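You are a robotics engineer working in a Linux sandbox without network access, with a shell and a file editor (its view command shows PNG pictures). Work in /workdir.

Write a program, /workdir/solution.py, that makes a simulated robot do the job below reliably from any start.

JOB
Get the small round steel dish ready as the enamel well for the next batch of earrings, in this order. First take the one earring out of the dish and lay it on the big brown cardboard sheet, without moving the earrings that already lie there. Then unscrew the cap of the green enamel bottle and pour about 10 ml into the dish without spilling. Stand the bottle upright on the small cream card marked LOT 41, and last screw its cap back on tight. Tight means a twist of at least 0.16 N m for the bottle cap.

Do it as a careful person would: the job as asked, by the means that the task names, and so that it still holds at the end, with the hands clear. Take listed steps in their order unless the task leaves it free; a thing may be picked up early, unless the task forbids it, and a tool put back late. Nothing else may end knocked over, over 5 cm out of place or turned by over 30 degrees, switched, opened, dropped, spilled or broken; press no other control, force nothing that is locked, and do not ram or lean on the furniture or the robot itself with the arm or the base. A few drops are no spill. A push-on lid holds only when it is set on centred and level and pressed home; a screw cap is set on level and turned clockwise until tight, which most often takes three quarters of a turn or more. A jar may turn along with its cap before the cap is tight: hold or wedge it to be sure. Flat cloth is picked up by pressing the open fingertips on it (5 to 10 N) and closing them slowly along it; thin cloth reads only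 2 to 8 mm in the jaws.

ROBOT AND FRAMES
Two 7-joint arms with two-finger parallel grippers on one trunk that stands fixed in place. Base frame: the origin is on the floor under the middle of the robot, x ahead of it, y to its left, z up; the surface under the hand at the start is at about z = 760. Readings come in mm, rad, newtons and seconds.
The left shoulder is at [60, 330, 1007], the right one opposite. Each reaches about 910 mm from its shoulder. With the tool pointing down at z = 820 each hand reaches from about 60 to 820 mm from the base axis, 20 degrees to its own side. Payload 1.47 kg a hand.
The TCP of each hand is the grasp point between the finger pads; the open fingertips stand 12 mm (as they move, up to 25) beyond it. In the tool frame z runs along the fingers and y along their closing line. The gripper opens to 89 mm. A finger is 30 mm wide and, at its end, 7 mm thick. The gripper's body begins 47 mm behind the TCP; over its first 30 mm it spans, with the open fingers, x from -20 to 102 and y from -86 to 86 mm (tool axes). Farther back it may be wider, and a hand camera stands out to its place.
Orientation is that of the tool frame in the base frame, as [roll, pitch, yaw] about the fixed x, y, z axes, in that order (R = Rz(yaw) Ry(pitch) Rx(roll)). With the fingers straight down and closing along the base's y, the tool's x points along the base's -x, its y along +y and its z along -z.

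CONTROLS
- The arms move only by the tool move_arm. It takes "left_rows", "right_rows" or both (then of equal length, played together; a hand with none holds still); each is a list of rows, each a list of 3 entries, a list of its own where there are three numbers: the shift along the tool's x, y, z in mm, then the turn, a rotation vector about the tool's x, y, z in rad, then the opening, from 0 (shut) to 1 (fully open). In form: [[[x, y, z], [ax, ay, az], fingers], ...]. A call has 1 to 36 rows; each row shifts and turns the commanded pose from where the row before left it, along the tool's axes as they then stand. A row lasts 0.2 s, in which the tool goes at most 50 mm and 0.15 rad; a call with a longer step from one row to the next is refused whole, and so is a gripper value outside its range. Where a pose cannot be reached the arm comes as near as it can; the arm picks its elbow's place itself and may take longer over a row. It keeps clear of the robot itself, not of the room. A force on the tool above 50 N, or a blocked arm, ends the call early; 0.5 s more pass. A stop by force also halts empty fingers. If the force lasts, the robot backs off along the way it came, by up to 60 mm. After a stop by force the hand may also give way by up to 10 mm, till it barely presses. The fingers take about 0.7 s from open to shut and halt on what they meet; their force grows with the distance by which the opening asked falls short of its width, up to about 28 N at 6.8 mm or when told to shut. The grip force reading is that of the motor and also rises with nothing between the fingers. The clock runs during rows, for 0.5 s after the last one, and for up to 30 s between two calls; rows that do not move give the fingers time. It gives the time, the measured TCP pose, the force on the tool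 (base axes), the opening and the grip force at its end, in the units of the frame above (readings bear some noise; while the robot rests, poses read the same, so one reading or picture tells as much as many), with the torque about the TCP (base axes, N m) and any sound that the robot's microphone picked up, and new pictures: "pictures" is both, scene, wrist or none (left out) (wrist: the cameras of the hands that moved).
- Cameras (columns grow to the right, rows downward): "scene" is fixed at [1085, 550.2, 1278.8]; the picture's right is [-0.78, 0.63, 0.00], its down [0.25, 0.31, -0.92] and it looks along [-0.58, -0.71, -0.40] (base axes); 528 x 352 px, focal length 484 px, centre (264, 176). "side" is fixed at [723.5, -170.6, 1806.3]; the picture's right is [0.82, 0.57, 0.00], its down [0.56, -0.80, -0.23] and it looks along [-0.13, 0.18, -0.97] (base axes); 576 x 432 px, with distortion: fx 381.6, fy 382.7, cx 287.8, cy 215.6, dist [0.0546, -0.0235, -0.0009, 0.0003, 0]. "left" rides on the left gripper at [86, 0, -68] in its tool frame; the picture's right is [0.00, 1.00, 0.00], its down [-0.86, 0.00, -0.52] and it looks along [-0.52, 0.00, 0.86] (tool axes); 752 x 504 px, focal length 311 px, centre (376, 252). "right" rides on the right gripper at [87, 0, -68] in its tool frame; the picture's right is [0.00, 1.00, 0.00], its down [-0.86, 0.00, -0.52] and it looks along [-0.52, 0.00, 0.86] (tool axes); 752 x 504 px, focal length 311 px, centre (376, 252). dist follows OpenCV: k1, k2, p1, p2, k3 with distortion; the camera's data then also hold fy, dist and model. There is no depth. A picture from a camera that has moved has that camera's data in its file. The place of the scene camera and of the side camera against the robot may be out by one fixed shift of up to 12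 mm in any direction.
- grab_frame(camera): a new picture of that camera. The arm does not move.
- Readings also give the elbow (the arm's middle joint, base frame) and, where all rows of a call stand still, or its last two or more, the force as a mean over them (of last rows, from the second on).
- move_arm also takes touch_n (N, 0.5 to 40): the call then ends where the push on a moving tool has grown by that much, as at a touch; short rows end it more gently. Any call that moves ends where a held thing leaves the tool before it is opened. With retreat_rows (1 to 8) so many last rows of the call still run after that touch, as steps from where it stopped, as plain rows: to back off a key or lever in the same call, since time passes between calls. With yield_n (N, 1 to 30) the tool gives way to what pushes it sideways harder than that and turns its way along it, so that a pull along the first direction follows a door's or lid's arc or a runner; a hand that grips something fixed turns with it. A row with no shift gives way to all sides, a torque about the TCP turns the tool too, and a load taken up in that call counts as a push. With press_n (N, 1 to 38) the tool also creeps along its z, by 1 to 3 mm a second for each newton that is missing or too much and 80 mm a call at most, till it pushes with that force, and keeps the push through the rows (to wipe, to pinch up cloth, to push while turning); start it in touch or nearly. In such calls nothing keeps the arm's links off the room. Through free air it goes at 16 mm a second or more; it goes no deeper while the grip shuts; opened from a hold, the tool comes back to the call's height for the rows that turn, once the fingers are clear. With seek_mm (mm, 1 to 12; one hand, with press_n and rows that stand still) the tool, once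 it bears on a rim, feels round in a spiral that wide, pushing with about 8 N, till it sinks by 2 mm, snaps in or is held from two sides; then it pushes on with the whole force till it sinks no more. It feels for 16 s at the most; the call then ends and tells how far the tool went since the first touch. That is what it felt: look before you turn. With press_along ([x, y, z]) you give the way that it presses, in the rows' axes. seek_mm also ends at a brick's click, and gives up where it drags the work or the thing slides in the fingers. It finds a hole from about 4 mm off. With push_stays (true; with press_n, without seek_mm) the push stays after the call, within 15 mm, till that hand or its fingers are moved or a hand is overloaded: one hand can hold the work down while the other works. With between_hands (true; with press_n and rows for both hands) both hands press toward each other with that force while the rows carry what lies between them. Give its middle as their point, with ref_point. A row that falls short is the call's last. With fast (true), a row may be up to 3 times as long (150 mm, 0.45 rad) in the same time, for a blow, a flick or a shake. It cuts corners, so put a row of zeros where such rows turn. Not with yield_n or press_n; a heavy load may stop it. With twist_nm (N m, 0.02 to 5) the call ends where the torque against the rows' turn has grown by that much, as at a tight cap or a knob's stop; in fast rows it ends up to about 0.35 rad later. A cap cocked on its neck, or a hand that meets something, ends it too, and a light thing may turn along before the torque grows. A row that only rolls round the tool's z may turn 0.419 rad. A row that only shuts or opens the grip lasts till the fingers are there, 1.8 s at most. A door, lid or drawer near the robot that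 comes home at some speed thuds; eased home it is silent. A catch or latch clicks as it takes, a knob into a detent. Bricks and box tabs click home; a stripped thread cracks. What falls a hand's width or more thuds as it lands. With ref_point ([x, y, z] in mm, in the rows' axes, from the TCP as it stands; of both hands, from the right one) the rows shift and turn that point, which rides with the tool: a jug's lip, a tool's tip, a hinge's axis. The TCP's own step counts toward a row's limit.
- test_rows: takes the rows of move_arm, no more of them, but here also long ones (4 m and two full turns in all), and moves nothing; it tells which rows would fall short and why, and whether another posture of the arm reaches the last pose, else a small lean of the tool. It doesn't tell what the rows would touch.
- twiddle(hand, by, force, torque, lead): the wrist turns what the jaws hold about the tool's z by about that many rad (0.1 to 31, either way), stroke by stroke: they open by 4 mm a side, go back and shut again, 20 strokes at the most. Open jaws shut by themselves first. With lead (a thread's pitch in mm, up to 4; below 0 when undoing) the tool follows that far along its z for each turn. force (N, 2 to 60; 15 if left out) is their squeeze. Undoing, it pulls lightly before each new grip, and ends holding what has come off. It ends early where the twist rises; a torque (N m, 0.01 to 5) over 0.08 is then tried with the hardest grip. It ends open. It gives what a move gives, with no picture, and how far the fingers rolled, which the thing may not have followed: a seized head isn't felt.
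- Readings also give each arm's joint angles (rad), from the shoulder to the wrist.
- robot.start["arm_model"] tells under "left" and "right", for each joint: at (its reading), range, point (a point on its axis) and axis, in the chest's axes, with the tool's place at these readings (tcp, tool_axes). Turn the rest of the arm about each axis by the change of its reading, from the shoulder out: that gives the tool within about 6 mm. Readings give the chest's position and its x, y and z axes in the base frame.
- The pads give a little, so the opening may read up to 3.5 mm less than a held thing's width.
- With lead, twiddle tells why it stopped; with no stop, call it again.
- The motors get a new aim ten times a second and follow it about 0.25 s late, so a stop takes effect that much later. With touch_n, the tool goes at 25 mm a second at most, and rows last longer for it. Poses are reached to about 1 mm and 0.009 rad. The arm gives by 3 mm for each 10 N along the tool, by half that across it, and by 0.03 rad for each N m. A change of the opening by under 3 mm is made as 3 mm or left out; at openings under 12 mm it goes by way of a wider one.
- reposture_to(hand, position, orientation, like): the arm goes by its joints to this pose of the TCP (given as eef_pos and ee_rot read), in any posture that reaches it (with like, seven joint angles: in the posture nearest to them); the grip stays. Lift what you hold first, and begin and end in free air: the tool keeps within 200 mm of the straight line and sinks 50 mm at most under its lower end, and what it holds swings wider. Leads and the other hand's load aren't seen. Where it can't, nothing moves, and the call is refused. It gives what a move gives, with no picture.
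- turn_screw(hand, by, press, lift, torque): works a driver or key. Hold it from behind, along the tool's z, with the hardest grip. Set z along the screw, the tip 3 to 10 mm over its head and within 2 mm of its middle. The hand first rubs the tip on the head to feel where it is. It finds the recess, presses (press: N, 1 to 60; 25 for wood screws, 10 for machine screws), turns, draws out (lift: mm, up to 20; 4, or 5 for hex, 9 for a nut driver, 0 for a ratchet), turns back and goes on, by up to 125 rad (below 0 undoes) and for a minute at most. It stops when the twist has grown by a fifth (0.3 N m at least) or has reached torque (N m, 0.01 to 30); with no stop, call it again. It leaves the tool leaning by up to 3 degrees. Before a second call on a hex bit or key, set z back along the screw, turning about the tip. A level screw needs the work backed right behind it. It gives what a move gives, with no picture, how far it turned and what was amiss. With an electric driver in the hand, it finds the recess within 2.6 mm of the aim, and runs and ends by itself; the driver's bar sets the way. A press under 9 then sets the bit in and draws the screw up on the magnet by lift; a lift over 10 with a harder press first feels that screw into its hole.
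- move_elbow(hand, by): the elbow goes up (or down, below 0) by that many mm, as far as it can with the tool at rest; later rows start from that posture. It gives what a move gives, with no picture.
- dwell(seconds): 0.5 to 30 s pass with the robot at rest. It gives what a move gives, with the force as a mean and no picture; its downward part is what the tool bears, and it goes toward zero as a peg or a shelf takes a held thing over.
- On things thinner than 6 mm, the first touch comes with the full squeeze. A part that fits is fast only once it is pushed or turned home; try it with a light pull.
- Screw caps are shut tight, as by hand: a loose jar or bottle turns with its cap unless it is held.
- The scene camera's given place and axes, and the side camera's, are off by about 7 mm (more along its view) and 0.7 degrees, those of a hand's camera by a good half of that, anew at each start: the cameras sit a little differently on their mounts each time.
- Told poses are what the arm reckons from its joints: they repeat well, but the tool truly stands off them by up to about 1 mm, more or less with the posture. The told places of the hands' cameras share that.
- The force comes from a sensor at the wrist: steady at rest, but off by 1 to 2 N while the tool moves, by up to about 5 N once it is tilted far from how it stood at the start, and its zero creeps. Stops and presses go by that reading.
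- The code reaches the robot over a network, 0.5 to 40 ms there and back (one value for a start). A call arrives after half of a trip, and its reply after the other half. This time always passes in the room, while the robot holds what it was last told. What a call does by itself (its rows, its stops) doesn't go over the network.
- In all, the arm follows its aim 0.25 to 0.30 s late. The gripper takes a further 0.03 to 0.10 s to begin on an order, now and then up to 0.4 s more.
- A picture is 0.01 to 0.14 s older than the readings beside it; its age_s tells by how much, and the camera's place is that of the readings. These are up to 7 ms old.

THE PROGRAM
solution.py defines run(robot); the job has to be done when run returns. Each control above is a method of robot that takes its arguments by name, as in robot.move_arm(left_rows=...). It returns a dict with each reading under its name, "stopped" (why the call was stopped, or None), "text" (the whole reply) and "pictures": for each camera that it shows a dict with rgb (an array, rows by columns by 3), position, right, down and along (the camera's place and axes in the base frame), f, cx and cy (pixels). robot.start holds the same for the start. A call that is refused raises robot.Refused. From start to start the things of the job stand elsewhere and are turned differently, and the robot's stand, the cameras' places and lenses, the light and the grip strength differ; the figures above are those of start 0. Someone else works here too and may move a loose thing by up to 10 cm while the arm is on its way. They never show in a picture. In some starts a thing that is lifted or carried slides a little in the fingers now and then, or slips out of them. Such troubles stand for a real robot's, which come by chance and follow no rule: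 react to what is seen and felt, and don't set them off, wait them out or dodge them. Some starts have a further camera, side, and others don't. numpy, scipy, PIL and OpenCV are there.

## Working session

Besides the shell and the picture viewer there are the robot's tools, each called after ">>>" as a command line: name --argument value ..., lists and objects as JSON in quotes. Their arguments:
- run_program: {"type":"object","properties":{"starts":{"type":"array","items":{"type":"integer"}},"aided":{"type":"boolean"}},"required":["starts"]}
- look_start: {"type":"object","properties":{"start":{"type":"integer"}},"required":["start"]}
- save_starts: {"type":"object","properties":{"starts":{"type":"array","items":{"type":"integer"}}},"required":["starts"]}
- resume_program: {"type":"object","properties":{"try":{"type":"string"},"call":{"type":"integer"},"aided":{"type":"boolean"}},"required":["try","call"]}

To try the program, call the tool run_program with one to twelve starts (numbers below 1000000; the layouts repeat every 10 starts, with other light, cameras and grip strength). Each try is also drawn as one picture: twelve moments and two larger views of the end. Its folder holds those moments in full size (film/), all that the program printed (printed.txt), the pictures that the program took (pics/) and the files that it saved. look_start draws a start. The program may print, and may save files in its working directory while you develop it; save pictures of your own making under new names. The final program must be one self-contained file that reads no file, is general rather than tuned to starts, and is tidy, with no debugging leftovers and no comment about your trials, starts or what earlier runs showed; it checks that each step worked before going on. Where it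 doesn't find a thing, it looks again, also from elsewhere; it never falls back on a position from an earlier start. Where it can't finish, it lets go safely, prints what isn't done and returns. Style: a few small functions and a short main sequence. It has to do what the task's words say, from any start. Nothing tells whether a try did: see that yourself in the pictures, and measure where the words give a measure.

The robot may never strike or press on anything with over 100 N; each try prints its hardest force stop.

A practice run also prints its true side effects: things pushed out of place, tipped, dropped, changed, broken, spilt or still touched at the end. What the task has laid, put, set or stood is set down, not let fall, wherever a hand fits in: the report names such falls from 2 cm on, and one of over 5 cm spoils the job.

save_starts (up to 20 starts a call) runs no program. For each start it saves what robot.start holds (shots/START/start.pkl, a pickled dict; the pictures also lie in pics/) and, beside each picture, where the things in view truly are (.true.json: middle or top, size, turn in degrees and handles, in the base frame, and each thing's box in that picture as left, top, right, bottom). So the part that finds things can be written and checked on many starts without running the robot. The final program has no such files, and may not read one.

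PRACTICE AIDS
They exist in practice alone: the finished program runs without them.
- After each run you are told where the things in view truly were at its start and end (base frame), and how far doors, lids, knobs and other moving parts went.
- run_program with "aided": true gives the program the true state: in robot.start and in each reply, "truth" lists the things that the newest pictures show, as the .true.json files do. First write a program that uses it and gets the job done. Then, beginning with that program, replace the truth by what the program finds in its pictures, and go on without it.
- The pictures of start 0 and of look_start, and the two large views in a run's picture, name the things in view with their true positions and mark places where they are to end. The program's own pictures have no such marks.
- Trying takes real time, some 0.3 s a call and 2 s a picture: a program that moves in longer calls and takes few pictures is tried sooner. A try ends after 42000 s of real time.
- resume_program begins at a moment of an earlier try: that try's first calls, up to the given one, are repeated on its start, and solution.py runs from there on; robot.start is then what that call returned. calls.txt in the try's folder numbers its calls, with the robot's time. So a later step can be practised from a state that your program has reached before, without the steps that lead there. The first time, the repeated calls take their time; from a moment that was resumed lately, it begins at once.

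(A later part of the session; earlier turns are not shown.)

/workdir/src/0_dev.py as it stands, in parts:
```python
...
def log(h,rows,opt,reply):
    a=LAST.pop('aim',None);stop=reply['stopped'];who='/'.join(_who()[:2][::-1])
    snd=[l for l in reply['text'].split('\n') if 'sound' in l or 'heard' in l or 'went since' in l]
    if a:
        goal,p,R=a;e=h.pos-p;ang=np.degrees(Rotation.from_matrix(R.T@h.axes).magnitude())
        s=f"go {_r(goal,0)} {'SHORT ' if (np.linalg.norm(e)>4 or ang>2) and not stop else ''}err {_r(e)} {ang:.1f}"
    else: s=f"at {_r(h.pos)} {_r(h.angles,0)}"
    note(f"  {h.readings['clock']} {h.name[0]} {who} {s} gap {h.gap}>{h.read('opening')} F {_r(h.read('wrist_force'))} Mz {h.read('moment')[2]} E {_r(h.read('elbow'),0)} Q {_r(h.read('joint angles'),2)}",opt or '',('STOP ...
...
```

>>> run_program --starts '[66,65,69,67]' --aided true

```text
start 66: the program ran to its end; ended at 137 s after 95 calls; force stops 0; side effects: none; picture: runs/033_start66/film.png
truly, at the start (base frame, mm): green earring middle [590.0, -61.0, 769.0], turned 90.0 degrees; cardboard sheet middle [758.0, -184.0, 762.0], turned 90.0 degrees; green enamel bottle middle [818.0, 239.0, 806.0], turned -128.0 degrees; steel dish middle [590.0, -60.0, 774.0], turned 90.0 degrees; lot card middle [488.0, -102.0, 760.0], turned 0.0 degrees; bottle cap middle [515.0, 330.0, 852.0], turned 90.0 degrees; bottle cap middle [570.0, 275.0, 852.0], turned 90.0 degrees; spray button middle [685.0, 86.0, 861.0], slid to -0.0 (shut 0.0, open 5.0); black enamel bottle middle [515.0, 330.0, 808.0], turned 90.0 degrees; yellow enamel bottle middle [570.0, 275.0, 808.0], turned 90.0 degrees; bottle cap middle [575.0, 385.0, 852.0], turned 90.0 degrees; bottle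 cap middle [510.0, 450.0, 864.0], turned -90.0 degrees; thinner spray bottle middle [685.0, 86.0, 805.0], turned 30.0 degrees; white enamel bottle middle [575.0, 385.0, 808.0], turned 90.0 degrees; hardener bottle middle [510.0, 450.0, 814.0], turned -90.0 degrees; cigarette butt middle [575.0, -441.0, 767.0], turned -20.0 degrees
truly, at the end (base frame, mm): green earring middle [590.0, -61.0, 769.0], turned 90.0 degrees; cardboard sheet middle [758.0, -184.0, 762.0], turned 90.0 degrees; green enamel bottle middle [488.0, -103.0, 807.0], turned -121.0 degrees; steel dish middle [590.0, -60.0, 774.0], turned 90.0 degrees; lot card middle [488.0, -102.0, 760.0], turned 0.0 degrees; bottle cap middle [488.0, -103.0, 849.0], turned -121.0 degrees; bottle cap middle [515.0, 330.0, 852.0], turned 90.0 degrees; bottle cap middle [570.0, 275.0, 852.0], turned 90.0 degrees; black enamel bottle middle [515.0, 330.0, 808.0], turned 90.0 degrees; bottle cap middle [510.0, 450.0, 864.0], turned -90.0 degrees; bottle cap middle [575.0, 385.0, 852.0], turned 90.0 degrees; yellow enamel bottle middle [570.0, 275.0, 808.0], turned 90.0 degrees; red earring middle [713.0, -35.0, 762.0], turned -101.0 degrees; red earring middle [712.0, -34.0, 768.0], turned -22.0 degrees; hardener bottle middle [510.0, 450.0, 814.0], turned -90.0 degrees; red earring middle [713.0, -25.0, 772.0], turned -55.0 degrees
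truly, parts that move: spray button slides from 0 (shut) to 5 (open) mm: -0 at the start, -0 to -0 on the way, -0 at the end
Done.

start 65: the program ran to its end; ended at 138 s after 93 calls; force stops 0; side effects: none; picture: runs/033_start65/film.png
truly, at the start (base frame, mm): cardboard sheet middle [758.0, -233.0, 762.0], turned 90.0 degrees; green enamel bottle middle [887.0, 88.0, 806.0], turned 13.0 degrees; steel dish middle [590.0, -110.0, 774.0], turned 90.0 degrees; lot card middle [471.0, 8.0, 760.0], turned -178.0 degrees; bottle cap middle [515.0, 280.0, 852.0], turned 90.0 degrees; bottle cap middle [570.0, 225.0, 852.0], turned 90.0 degrees; black enamel bottle middle [515.0, 280.0, 808.0], turned 90.0 degrees; yellow enamel bottle middle [570.0, 225.0, 808.0], turned 90.0 degrees; bottle cap middle [575.0, 335.0, 852.0], turned 90.0 degrees; spray button middle [685.0, 37.0, 861.0], slid to -0.0 (shut 0.0, open 5.0); bottle cap middle [510.0, 400.0, 864.0], turned -90.0 degrees; white enamel bottle middle [575.0, 335.0, 808.0], turned 90.0 degrees; thinner spray bottle middle [685.0, 37.0, 805.0], turned 30.0 degrees; hardener bottle middle [510.0, 400.0, 814.0], turned -90.0 degrees
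truly, at the end (base frame, mm): green earring middle [590.0, -110.0, 769.0], turned 90.0 degrees; cardboard sheet middle [758.0, -233.0, 762.0], turned 90.0 degrees; green enamel bottle middle [471.0, 7.0, 807.0], turned 13.0 degrees; steel dish middle [590.0, -110.0, 774.0], turned 90.0 degrees; lot card middle [471.0, 8.0, 760.0], turned -178.0 degrees; bottle cap middle [471.0, 7.0, 849.0], turned 13.0 degrees; bottle cap middle [515.0, 280.0, 852.0], turned 90.0 degrees; bottle cap middle [510.0, 400.0, 864.0], turned -90.0 degrees; black enamel bottle middle [515.0, 280.0, 808.0], turned 90.0 degrees; thinner spray bottle middle [685.0, 37.0, 805.0], turned 30.0 degrees; spray button middle [685.0, 37.0, 861.0], slid to -0.0 (shut 0.0, open 5.0); bottle cap middle [575.0, 335.0, 852.0], turned 90.0 degrees; bottle cap middle [570.0, 225.0, 852.0], turned 90.0 degrees; hardener bottle middle [510.0, 400.0, 814.0], turned -90.0 degrees; red earring middle [726.0, -88.0, 771.0], turned 82.0 degrees; red earring middle [731.0, -67.0, 767.0], turned 179.0 degrees
truly, parts that move: spray button slides from 0 (shut) to 5 (open) mm: -0 at the start, -0 to -0 on the way, -0 at the end; blanks drawer slides from 0 (shut) to 85 (open) mm: -0 at the start, -0 to -0 on the way, -0 at the end
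Done.

start 69: the program ran to its end; ended at 100 s after 69 calls; force stops 0; side effects: none; picture: runs/033_start69/film.png
truly, at the start (base frame, mm): green earring middle [590.0, -10.0, 769.0], turned 90.0 degrees; cardboard sheet middle [758.0, -133.0, 762.0], turned 90.0 degrees; green enamel bottle middle [677.0, 252.0, 806.0], turned 153.0 degrees; steel dish middle [590.0, -10.0, 774.0], turned 90.0 degrees; lot card middle [511.0, 104.0, 760.0], turned 76.0 degrees; bottle cap middle [515.0, 380.0, 852.0], turned 90.0 degrees; bottle cap middle [570.0, 325.0, 852.0], turned 90.0 degrees; black enamel bottle middle [515.0, 380.0, 808.0], turned 90.0 degrees; yellow enamel bottle middle [570.0, 325.0, 808.0], turned 90.0 degrees; bottle cap middle [575.0, 435.0, 852.0], turned 90.0 degrees; bottle cap middle [510.0, 500.0, 864.0], turned -90.0 degrees; bottle cap middle [677.0, 252.0, 848.0], turned 153.0 degrees; spray button middle [684.0, 137.0, 861.0], slid to -0.0 (shut 0.0, open 5.0); white enamel bottle middle [575.0, 435.0, 808.0], turned 90.0 degrees; hardener bottle middle [510.0, 500.0, 814.0], turned -90.0 degrees; cigarette butt middle [575.0, -390.0, 767.0], turned -20.0 degrees
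truly, at the end (base frame, mm): green earring middle [590.0, -10.0, 769.0], turned 90.0 degrees; cardboard sheet middle [758.0, -133.0, 762.0], turned 90.0 degrees; green enamel bottle middle [448.0, -150.0, 806.0], turned 152.0 degrees; steel dish middle [590.0, -10.0, 774.0], turned 90.0 degrees; lot card middle [511.0, 104.0, 760.0], turned 76.0 degrees; bottle cap middle [448.0, -150.0, 848.0], turned 152.0 degrees; cigarette butt middle [575.0, -390.0, 767.0], turned -20.0 degrees; spray button middle [684.0, 137.0, 861.0], slid to -0.0 (shut 0.0, open 5.0); black ashtray middle [621.0, -403.0, 774.0], turned 89.0 degrees; twisted foil scrap middle [624.0, -412.0, 768.0], turned 90.0 degrees; twisted foil scrap middle [626.0, -433.0, 769.0], turned 90.0 degrees; thinner spray bottle middle [684.0, 137.0, 805.0], turned 30.0 degrees; red earring middle [712.0, 26.0, 772.0], turned -55.0 degrees; red earring middle [712.0, 17.0, 768.0], turned -22.0 degrees; red earring middle [715.0, 25.0, 769.0], turned -87.0 degrees; red earring middle [713.0, 16.0, 762.0], turned -101.0 degrees
truly, parts that move: spray button slides from 0 (shut) to 5 (open) mm: -0 at the start, -0 to -0 on the way, -0 at the end
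Not done: open the green bottle, p (stopped in row 2 (right hand): the arm was blocked; the commanded pose is now the measured one).

start 67: the program ran to its end; ended at 131 s after 93 calls; force stops 0; side effects: none; picture: runs/033_start67/film.png
truly, at the start (base frame, mm): cardboard sheet middle [808.0, -184.0, 762.0], turned 90.0 degrees; green enamel bottle middle [542.0, 141.0, 806.0], turned -92.0 degrees; steel dish middle [640.0, -60.0, 774.0], turned 90.0 degrees; lot card middle [542.0, 58.0, 760.0], turned -104.0 degrees; bottle cap middle [542.0, 141.0, 848.0], turned -92.0 degrees; bottle cap middle [565.0, 330.0, 852.0], turned 90.0 degrees; bottle cap middle [620.0, 275.0, 852.0], turned 90.0 degrees; black enamel bottle middle [565.0, 330.0, 808.0], turned 90.0 degrees; yellow enamel bottle middle [620.0, 275.0, 808.0], turned 90.0 degrees; bottle cap middle [625.0, 385.0, 852.0], turned 90.0 degrees; bottle cap middle [560.0, 450.0, 864.0], turned -90.0 degrees; spray button middle [735.0, 86.0, 861.0], slid to -0.0 (shut 0.0, open 5.0); white enamel bottle middle [625.0, 385.0, 808.0], turned 90.0 degrees; hardener bottle middle [560.0, 450.0, 814.0], turned -90.0 degrees; thinner spray bottle middle [735.0, 86.0, 805.0], turned 30.0 degrees; bottle cap middle [792.0, 125.0, 837.0], turned 90.0 degrees
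truly, at the end (base frame, mm): cardboard sheet middle [808.0, -184.0, 762.0], turned 90.0 degrees; green enamel bottle middle [542.0, 57.0, 807.0], turned -92.0 degrees; steel dish middle [640.0, -60.0, 774.0], turned 90.0 degrees; lot card middle [542.0, 58.0, 760.0], turned -104.0 degrees; bottle cap middle [542.0, 57.0, 849.0], turned -92.0 degrees; spray button middle [735.0, 86.0, 861.0], slid to -0.0 (shut 0.0, open 5.0); thinner spray bottle middle [735.0, 86.0, 805.0], turned 30.0 degrees; bottle cap middle [565.0, 330.0, 852.0], turned 90.0 degrees; toothpick middle [771.0, 54.0, 761.0], turned 117.0 degrees; black enamel bottle middle [565.0, 330.0, 808.0], turned 90.0 degrees; bottle cap middle [560.0, 450.0, 864.0], turned -90.0 degrees; bottle cap middle [620.0, 275.0, 852.0], turned 90.0 degrees; bottle cap middle [792.0, 125.0, 837.0], turned 90.0 degrees; red enamel bottle middle [792.0, 125.0, 800.0], turned 90.0 degrees; yellow enamel bottle middle [620.0, 275.0, 808.0], turned 90.0 degrees; bottle cap middle [625.0, 385.0, 852.0], turned 90.0 degrees
truly, parts that move: spray button slides from 0 (shut) to 5 (open) mm: -0 at the start, -0 to -0 on the way, -0 at the end
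Done.
```

```bash
cd /workdir; cat > q.sh <<'E'
#!/bin/sh
# q.sh run_start [from-pattern]: compact posture log
sed -n "/${2:-=====}/,\$p" runs/$1/log.txt | grep -E "^  [0-9.]+ [rl] |TROUBLE|INJECT" | sed 's/; the commanded.*//;s/ go / /;s/ err [^]]*\] [0-9.]*//;s/ gap [^ ]*//;s/ Mz [^ ]*//;s/\.0\([],]\)/\1/g;s/, /,/g;s/ {[^}]*}//' | cut -c1-${3:-170}
E
chmod +x q.sh; ./q.sh 033_start66 open_bottle | grep -E " r |neck|unscrew|poses|TROUBLE" | sed 's/ F [^]]*\]//'; for s in 65 69 67; do echo $s; grep -E "SHORT|TROUBLE|STOP" runs/033_start$s/log.txt | grep -v touch_down | cut -c1-200; done
```

```text
  29.8 r open_bottle/locate [578,-94,1045,70,25] E [131,-293,1294] Q [0.9,0.11,-0.67,2.09,0.61,0.81,-1.38]  
  31.3 r open_bottle/locate [475,-134,1018,70,25] E [57,-385,1299] Q [0.9,-0.3,-0.66,2.53,0.32,0.62,-1.22]  
  32.9 r open_bottle [440,-270,960,80,60] E [16,-503,1246] Q [1.03,-0.67,-1.29,2.53,0.53,0.91,-1.92]  
  36.0 r step_back/grip at [440.1,-269.9,914.8] [80,84] E [203,-329,1268] Q [0.28,0.36,-0.82,2.4,1.34,1.85,-2.75]  
  37.0 r stand_back/step_back [430,-329,936,80,84] E [204,-347,1267] Q [0.16,0.38,-0.87,2.31,1.22,1.96,-2.73]  
  37.8 r hand_over_bottle/stand_back [440,-330,930,80,84] E [218,-348,1259] Q [0.14,0.43,-0.84,2.27,1.25,1.98,-2.74]  
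  65.1 r step_back/grip at [440.3,-330.6,929.5] [80,84] E [217,-348,1259] Q [0.14,0.43,-0.84,2.27,1.25,1.98,-2.74]  
  66.1 r hold_bottle/step_back [430,-389,951,80,84] E [223,-370,1253] Q [0,0.47,-0.86,2.15,1.16,2.1,-2.73]  
  68.7 r hold_bottle/locate [421,-168,970,80,65] E [130,-319,1296] Q [0.6,0.07,-0.61,2.61,1.52,1.15,-2.61]  
  70.3 r hand_over_bottle/hold_bottle [430,-74,760,80,84] E [240,-249,1230] Q [0.55,0.56,-0.48,2.5,1.9,1.66,-2.94]  
  71.5 r hand_over_bottle/hold_bottle [437,-29,760,80,84] E [235,-235,1229] Q [0.6,0.56,-0.4,2.46,2.01,1.6,-2.92]  
  73.0 r hand_over_bottle/hold_bottle [443,1,760,80,84] E [230,-227,1228] Q [0.64,0.56,-0.36,2.42,2.08,1.54,-2.89]  
  74.2 r take/grip at [441,-8.1,811.7] [80,84] E [230,-227,1229] Q [0.64,0.56,-0.36,2.42,2.08,1.54,-2.89]  
  75.7 l unscrew/come_over_neck [442,1,930,402,0] E [127,261,1289] Q [0.91,0.15,-0.21,1.96,0.04,1.03,1.42]  
  77.0 l unscrew/come_over_neck [442,1,889,402,0] E [134,247,1283] Q [0.96,0.21,-0.27,2.02,0.07,0.92,1.4]  
  79.8 l open_bottle/unscrew [442,1,889,478,-0] E [130,243,1283] Q [1.06,0.21,-0.37,2.03,0.1,0.91,2.7]  
  83.8 r carry_bottle/rise [441,-8,829,80,84] E [218,-234,1240] Q [0.64,0.5,-0.36,2.44,2.06,1.51,-2.87]  
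  85.9 r poses/carry_bottle [442,-141,778,80,84] E [247,-275,1232] Q [0.44,0.56,-0.6,2.46,1.7,1.75,-2.9]  
  88.1 r poses/carry_bottle [590,-141,778,80,84] E [296,-272,1180] Q [0.35,0.8,-0.52,1.97,1.82,1.74,-2.64]  
  88.9 r poses/carry_bottle [590,-141,778,80,84] E [297,-273,1178] Q [0.34,0.8,-0.52,1.96,1.81,1.74,-2.64]  
  90.6 r poses/locate [590,-163,982,90,45] E [226,-239,1237] Q [0.7,0.56,-0.82,1.89,1.25,1.34,-2.27]  
  92.5 r poses/tip [590,-56,849,90,39] E [220,-201,1222] Q [0.86,0.63,-0.77,1.87,1.3,1.16,-2.17]  
  93.8 r poses/tip [590,-56,824,90,20] E [202,-171,1215] Q [1.03,0.67,-0.87,1.83,1.04,1.02,-1.91]  
  95.7 r poses/tip [590,-56,803,90,-21] E [179,-94,1144] Q [1.28,1,-1.08,1.5,0.53,1.24,-1.39]  
  97.1 r poses/tip [590,-56,809,90,4] E [189,-138,1195] Q [1.17,0.78,-0.96,1.74,0.82,1.04,-1.68]  
  98.8 r poses/tip [590,-56,849,90,39] E [222,-205,1223] Q [0.83,0.62,-0.74,1.87,1.29,1.14,-2.17]  
  100.9 r stand_bottle/carry_bottle [590,-141,778,80,84] E [296,-276,1180] Q [0.33,0.79,-0.5,1.96,1.79,1.72,-2.64]  
  102.7 r stand_bottle/carry_bottle [488,-141,778,80,84] E [259,-277,1222] Q [0.39,0.61,-0.55,2.33,1.73,1.73,-2.83]  
  103.7 r stand_bottle/carry_bottle [488,-102,778,80,84] E [253,-261,1223] Q [0.47,0.6,-0.51,2.34,1.82,1.68,-2.82]  
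  106.8 r stand_bottle/touch_down [486,-111,800,80,84] E [264,-259,1212] Q [0.45,0.65,-0.49,2.31,1.83,1.69,-2.84] STOP  the force on the tool changed by
  108.2 r step_back/grip at [487.2,-110.2,812.3] [80,84] E [264,-259,1212] Q [0.45,0.65,-0.49,2.31,1.83,1.69,-2.84]  
  109.2 r stand_bottle/step_back [477,-169,833,80,84] E [258,-285,1225] Q [0.37,0.6,-0.58,2.35,1.68,1.76,-2.84]  
  110.8 r set_on_card/locate [461,-252,958,80,55] E [160,-311,1287] Q [0.57,0.2,-0.81,2.44,1.28,1.21,-2.55]  
  112.4 r set_on_card/locate [447,-330,1061,80,55] E [73,-372,1301] Q [0.53,-0.13,-0.97,2.37,0.85,1.29,-2.26]  
  113.3 r step_back/grip at [448.6,-324.1,951.3] [80,55] E [74,-372,1301] Q [0.53,-0.13,-0.97,2.37,0.85,1.29,-2.26]  
  114.2 r hold_bottle/step_back [440,-372,1001,80,55] E [57,-381,1300] Q [0.46,-0.18,-1.01,2.24,0.73,1.44,-2.18]  
  116.4 r hold_bottle/locate [462,-252,970,80,65] E [180,-297,1277] Q [0.59,0.3,-0.87,2.42,1.39,1.43,-2.63]  
  118.0 r set_on_card/hold_bottle [475,-175,760,80,84] E [278,-281,1203] Q [0.35,0.7,-0.61,2.31,1.68,1.83,-2.89]  
  119.2 r set_on_card/hold_bottle [483,-130,760,80,84] E [268,-262,1209] Q [0.45,0.67,-0.56,2.32,1.78,1.75,-2.86]  
  120.6 r set_on_card/hold_bottle [489,-101,760,80,84] E [265,-253,1209] Q [0.48,0.67,-0.52,2.31,1.84,1.71,-2.84]  
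  122.5 r take/grip at [487.3,-109.6,811.7] [80,84] E [265,-253,1209] Q [0.48,0.67,-0.52,2.31,1.84,1.71,-2.84]  
  124.1 l come_over_neck/rise [380,170,925,430,-0] E [36,382,1299] Q [0.83,-0.35,-0.35,2.5,-0.14,0.98,1.8]  
  126.7 l poses/come_over_neck [489,-101,930,478,0] E [175,180,1237] Q [0.98,0.52,-0.26,1.47,0.14,1.18,2.78]  
  127.9 l poses/come_over_neck [489,-101,889,478,0] E [180,175,1231] Q [0.98,0.55,-0.25,1.54,0.15,1.08,2.76]  
  130.6 l poses [489,-99,888,402,0] E [195,192,1234] Q [0.8,0.53,-0.02,1.55,0.01,1.06,1.52]  
  135.1 l poses/park [380,290,1000,420,0] E [-31,394,1283] Q [0.48,-0.55,-0.3,2.43,-0.16,1.25,1.32]  
  136.3 r step_back/grip at [487.3,-110.4,811.5] [80,84] E [265,-254,1209] Q [0.48,0.67,-0.52,2.31,1.84,1.71,-2.84]  
  137.4 r poses/step_back [477,-169,833,80,84] E [260,-276,1221] Q [0.41,0.62,-0.62,2.34,1.7,1.79,-2.84]  
65
69
  71.2 r hand_over_bottle/hold_bottle go [434.0, -224.0, 760.0, 80.0, 84.0] err [0.6, -7.5, 21.1] 3.5 gap 70>69.6 F [-0.4, -1.8, -1.6] Mz -0.01 E [249.0, -312.0, 1236.0] Q [0.27, 0.55, -0.69, 2.42, 1.
!! TROUBLE hold_bottle stopped in row 5 (right hand): the arm was blocked; the commanded pose is now the measured one
  76.7 r hand_over_bottle/hold_bottle go [434.0, -224.0, 760.0, 80.0, 84.0] err [-1.2, -9.6, 10.0] 3.4 gap 70>69.6 F [-0.6, -1.9, -1.5] Mz -0.03 E [260.0, -312.0, 1226.0] Q [0.25, 0.6, -0.67, 2.4, 1.4
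!! TROUBLE hold_bottle stopped in row 5 (right hand): the arm was blocked; the commanded pose is now the measured one
!! TROUBLE hand_over_bottle stopped in row 5 (right hand): the arm was blocked; the commanded pose is now the measured one
  78.3 r stand_back/step_back go [422.0, -301.0, 846.0, 80.0, 81.0] err [8.6, 57.7, -23.3] 0.4 gap 70>69.6 F [-0.2, -1.7, -1.6] Mz 0.02 E [260.0, -313.0, 1227.0] Q [0.25, 0.59, -0.67, 2.4, 1.46, 1.8, 
!! TROUBLE hand_over_bottle stopped in row 2 (right hand): the arm was blocked; the commanded pose is now the measured one
  95.6 r hand_over_bottle/hold_bottle go [434.0, -223.0, 760.0, 80.0, 84.0] err [0.4, -4.0, 8.0] 1.6 gap 70>69.6 F [-1.3, -1.0, -1.6] Mz -0.09 E [266.0, -312.0, 1221.0] Q [0.24, 0.62, -0.65, 2.39, 1.4
!! TROUBLE hold_bottle stopped in row 5 (right hand): the arm was blocked; the commanded pose is now the measured one
  97.4 r hold_bottle/step_back go [424.0, -294.0, 844.0, 80.0, 82.0] err [-0.5, 60.2, -15.3] 2.8 gap 70>70.0 F [0.0, -3.3, -1.9] Mz 0.05 E [264.0, -316.0, 1223.0] Q [0.22, 0.61, -0.64, 2.39, 1.44, 1.8
!! TROUBLE hold_bottle stopped in row 2 (right hand): the arm was blocked; the commanded pose is now the measured one
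!! TROUBLE hand_over_bottle stopped in row 2 (right hand): the arm was blocked; the commanded pose is now the measured one
  98.3 r let_go/rise go [424.0, -234.0, 950.0, 83.0, 84.0] err [0.4, -0.2, -117.9] 0.5 gap 70>70.0 F [-0.5, -2.0, -1.6] Mz -0.03 E [261.0, -316.0, 1226.0] Q [0.23, 0.6, -0.65, 2.39, 1.43, 1.85, -2.94]
!! TROUBLE let_go stopped in row 2 (right hand): the arm was blocked; the commanded pose is now the measured one
67
```

```bash
cd /workdir; wc -l src/*.py; cat build.sh
```

```text
   29 src/0_dev.py
  211 src/1_arm.py
   58 src/2_calib.py
  162 src/3_see.py
  486 src/4_job.py
  946 total
#!/bin/sh
# dev build: build.sh [extra.py]
cat src/1_arm.py src/0_dev.py src/2_calib.py src/3_see.py src/4_job.py $1 > solution.py; python -m py_compile solution.py
```

```bash
cd /workdir; cat src/1_arm.py src/0_dev.py
```

```text
"""Readies the steel dish as an enamel well: earring out, 10 ml in, bottle capped on its card.

Lengths are in mm and angles in degrees, in the base frame. A hand's attitude is (az, tilt):
the fingers lean by tilt from straight down toward the bearing az, with the camera on that side.
"""
import time
from contextlib import suppress
from functools import cached_property

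import cv2
import numpy as np
from scipy.optimize import least_squares, minimize
from scipy.spatial.transform import Rotation

TABLE, SHEET_TOP, DISH_FLOOR, DISH_RIM = 760.0, 763.5, 767.5, 787.0
DISH_RADIUS = 41.3
CARD_SIDES = (90, 130)
BODY = ((0, 15.0), (2, 16.2), (60, 16.2), (73, 11.5))  # (height, radius) along the bottle
CAPPED = (BODY, ((75, 13.2), (95, 13.2)))
UNCAPPED = (BODY, ((75, 13.3), (77, 13.3)), ((75, 10.3), (92, 10.3)))
CAP = (((0, 13.2), (14, 13.2)),)
TIP = 25.3  # how far the nearly shut fingertips stand beyond the TCP
FULL_OPENING = 88.8
SHOULDER = np.array([60.0, 330.0])
CAMERA = np.array([87.0, 0.0, -68.0])
UP = np.array([0.0, 0.0, 1.0])
TIPS = TIP * UP
CIRCLE = Rotation.from_euler("z", np.arange(0, 360, 12)[:, None], degrees=True).apply([1, 0, 0])
STILL = (np.zeros(3), np.zeros(3))


class Trouble(Exception):
    """A step could not be finished."""


def attitude(az, tilt):
    return Rotation.from_euler("ZY", [az, -tilt], degrees=True).as_matrix() @ np.diag([1.0, -1, -1])


def heading(az):
    return np.array([np.cos(np.radians(az)), np.sin(np.radians(az)), 0.0])


def at(xy, z):
    return np.array([xy[0], xy[1], z], float)


def apart(a, b):
    return float(np.linalg.norm(np.subtract(a[:2], b[:2])))


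def grid(centre, half, cell):
    """Points of a level square, x along the columns and y along the rows."""
    steps = np.arange(-half, half + cell / 2, cell)
    x, y = np.meshgrid(steps, steps)
    return np.dstack([x, y, 0 * x]) + centre


def blur(image, sigma):
    return cv2.GaussianBlur(image, (0, 0), sigma)


class View:
    """A picture of a hand's camera, corrected for the error of its mount and for its colour cast."""

    def __init__(self, picture, mount=np.zeros(6), tint=np.ones(3)):
        self.picture, self.tint = picture, tint
        told = np.column_stack([picture[key] for key in ("right", "down", "along")])
        self.axes = told @ Rotation.from_rotvec(mount[3:] / 1000).as_matrix()
        self.origin = picture["position"] + told @ mount[:3]
        self.f, self.centre = picture["f"], np.array([picture["cx"], picture["cy"]]) - 0.5

    @cached_property
    def rgb(self):
        return (self.picture["rgb"] / self.tint).astype(np.float32)

    def pixels(self, points):
        local = (points - self.origin) @ self.axes
        return self.f * local[..., :2] / np.maximum(local[..., 2:], 1) + self.centre

    def points(self, pixels, z):
        flat = (pixels - self.centre) / self.f
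        rays = np.concatenate([flat, np.ones_like(flat[..., :1])], -1) @ self.axes.T
        return self.origin + rays * (z - self.origin[2]) / rays[..., 2:]

    def sample(self, points):
        """The colours seen at a grid of points."""
        return cv2.remap(self.rgb, self.pixels(points).astype(np.float32), None, cv2.INTER_LINEAR)


class Hand:
    """One arm with its gripper and its camera. Both hands share the newest readings and where things last were."""

    def __init__(self, robot, name, readings, where):
        self.robot, self.name, self.readings, self.where = robot, name, readings, where
        self.side, self.least_az = (1, 150) if name == "left" else (-1, -150)
        self.gap, self.cargo = FULL_OPENING, None
        self.mount, self.tint = np.zeros(6), np.ones(3)

    def read(self, key):
        return np.array(self.readings[f"{self.name}_{key}"], float)

    @property
    def pos(self):
        return self.read("eef_pos")

    @property
    def axes(self):
        return Rotation.from_euler("xyz", self.read("ee_rot")).as_matrix()

    @property
    def tips(self):
        return self.pos + self.axes @ TIPS

    @property
    def angles(self):
        _, y, z = self.axes.T
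        az = (np.degrees(np.arctan2(y[0], -y[1])) - self.least_az) % 360 + self.least_az
        return az, np.degrees(np.arctan2(z @ heading(az), -z[2]))

    @property
    def holds(self):
        return self.gap == 0 and self.read("opening") >= 0.4

    def bearing(self, way):
        """The az along a level way, or as near to it as the wrist turns."""
        return self.least_az + np.clip((np.degrees(np.arctan2(way[1], way[0])) - self.least_az + 12) % 360 - 12, 5, 330)

    def lean_toward(self, place):
        """An attitude in which the hand reaches the place: the farther, the more it leans."""
        way = place[:2] - SHOULDER * [1, self.side]
        return self.bearing(way), np.interp(np.linalg.norm(way), [660, 700, 780, 840, 880], [0, 15, 30, 42, 55])

    def play(self, rows, **options):
        """Runs the rows. With options, tells whether they stopped the hand; without, a stop is trouble."""
        for i in range(0, len(rows), 36):
            part = [[list(map(float, shift)), list(map(float, turn)), self.gap / FULL_OPENING] for shift, turn in rows[i:i + 36]]
            held, reply = self.holds, self.robot.move_arm(**{f"{self.name}_rows": part}, pictures="none", **options)
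            self.readings.update(reply)
            if held:
                self.where[self.cargo] = at(self.tips, TABLE)
            log(self, rows, options, reply)
            if reply["stopped"] and not options:
                raise Trouble(reply["stopped"])
            if reply["stopped"]:
                return True
        return False

    def go(self, pos=None, az=None, tilt=None, point=np.zeros(3), step=35, turn=7.5, **options):
        """Moves a point of the tool (the TCP if none is given) in a line to pos."""
        p, R = self.pos, self.axes
        start = np.r_[p + R @ point, self.angles]
        goal = np.r_[start[:3] if pos is None else pos, start[3] if az is None else az, start[4] if tilt is None else tilt]
        way = goal - start
        count = int(np.ceil(max(np.linalg.norm(way[:3]) / step, np.hypot(*way[3:]) / turn, 0.5)))
        rows = []
        for share in np.arange(1, count + 1) / count:
            here = start + share * way
            S = attitude(*here[3:])
            q = here[:3] - S @ point
            rows.append((R.T @ (q - p), Rotation.from_matrix(R.T @ S).as_rotvec()))
            p, R = q, S
        aim(goal, p, R)
        return self.play(rows, **options)

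    def reach(self, pos, az=None, tilt=None, point=np.zeros(3), step=20):
        """A move that has to arrive."""
        self.go(pos, az, tilt, point, step)
        if np.linalg.norm(self.pos + self.axes @ point - pos) > 8:
            raise Trouble(f"the {self.name} hand cannot reach {np.round(pos)}")

    def touch_down(self, depth, force):
        """Sinks slowly by up to depth; tells whether it met something."""
        return self.go(self.pos - depth * UP, step=1.5, touch_n=force)

    def rise(self, z):
        if self.pos[2] < z:
            self.go(at(self.pos, z), step=20)

    def roll(self, angle, turn, **options):
        """Turns about the fingers' axis, clockwise as seen from the wrist."""
        count = int(np.ceil(abs(angle) / turn))
        return self.play([(np.zeros(3), np.radians(angle / count) * UP)] * count, **options)

    def grip(self, gap, **options):
        self.gap = gap
        self.play([STILL], **options)
        return float(self.read("opening"))

    def take(self, name, least, most, **options):
        """Shuts the fingers on a thing, which then has to read between least and most wide."""
        gap, self.cargo = self.gap, name
        if not least < self.grip(0, **options) < most:
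            self.grip(gap)
            raise Trouble(f"the fingers missed the {name}")

    def reposture(self, pos, az, tilt, like):
        turn = Rotation.from_matrix(attitude(az, tilt)).as_euler("xyz")
        self.readings.update(self.robot.reposture_to(
            hand=self.name, position=list(map(float, pos)), orientation=list(map(float, turn)), like=like))

    def look(self):
        reply = self.robot.grab_frame(camera=self.name)
        keep(self, reply)
        return View(reply["pictures"][self.name], self.mount, self.tint)

    def look_at(self, target, az, tilt, distance):
        """Takes a picture with the target well clear of the fingers."""
        sight = attitude(az, tilt) @ [-0.3, 0, 0.954]
        self.go(target - distance * sight, az, tilt, point=CAMERA, step=30, turn=7)
        return self.look()
import pickle,os,sys
def note(*a):
    with open('log.txt','a') as f: print(*a,file=f)
LAST={}
def _r(v,n=1): return np.round(np.array(v,float),n).tolist()
def _who():
    f=sys._getframe(2);names=[]
    while f and f.f_code.co_name!='run':
        if f.f_code.co_name not in('look','look_at','play','go','reach','persist','<lambda>','<listcomp>'): names.append(f.f_code.co_name)
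        f=f.f_back
    return names
def aim(goal,p,R): LAST['aim']=(goal,p,R)
def log(h,rows,opt,reply):
    a=LAST.pop('aim',None);stop=reply['stopped'];who='/'.join(_who()[:2][::-1])
    snd=[l for l in reply['text'].split('\n') if 'sound' in l or 'heard' in l or 'went since' in l]
    if a:
        goal,p,R=a;e=h.pos-p;ang=np.degrees(Rotation.from_matrix(R.T@h.axes).magnitude())
        s=f"go {_r(goal,0)} {'SHORT ' if (np.linalg.norm(e)>4 or ang>2) and not stop else ''}err {_r(e)} {ang:.1f}"
    else: s=f"at {_r(h.pos)} {_r(h.angles,0)}"
    note(f"  {h.readings['clock']} {h.name[0]} {who} {s} gap {h.gap}>{h.read('opening')} F {_r(h.read('wrist_force'))} Mz {h.read('moment')[2]} E {_r(h.read('elbow'),0)} Q {_r(h.read('joint angles'),2)}",opt or '',('STOP '+stop.split(':',1)[-1][:70]) if stop else '',*snd)
def keep(h,reply):
    LAST['n']=LAST.get('n',0)+1;LAST['truth']=reply.get('truth');tag='-'.join(_who()[:2][::-1])
    pic=reply['pictures'][h.name]
    pickle.dump(dict(pic=pic,truth=reply.get('truth'),pos=h.pos,axes=h.axes,mount=h.mount,tint=h.tint,hand=h.name,opening=h.read('opening'),clock=h.readings['clock'],taken=reply.get('taken')),open(f"k{LAST['n']:03d}_{tag}.pkl",'wb'))
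    for t in reply.get('truth') or []:
        if t['name'] in('green earring','green enamel bottle','steel dish','lot card','cardboard sheet'):
            now=(*t['centre'],t['yaw'],t['tilt']);old=LAST.get(t['name'])
            if old is None or np.abs(np.subtract(old,now)).max()>2: note('     TRUE',t['name'],now);LAST[t['name']]=now
    note(f"    pic {LAST['n']} {tag} {reply.get('taken')}")
```

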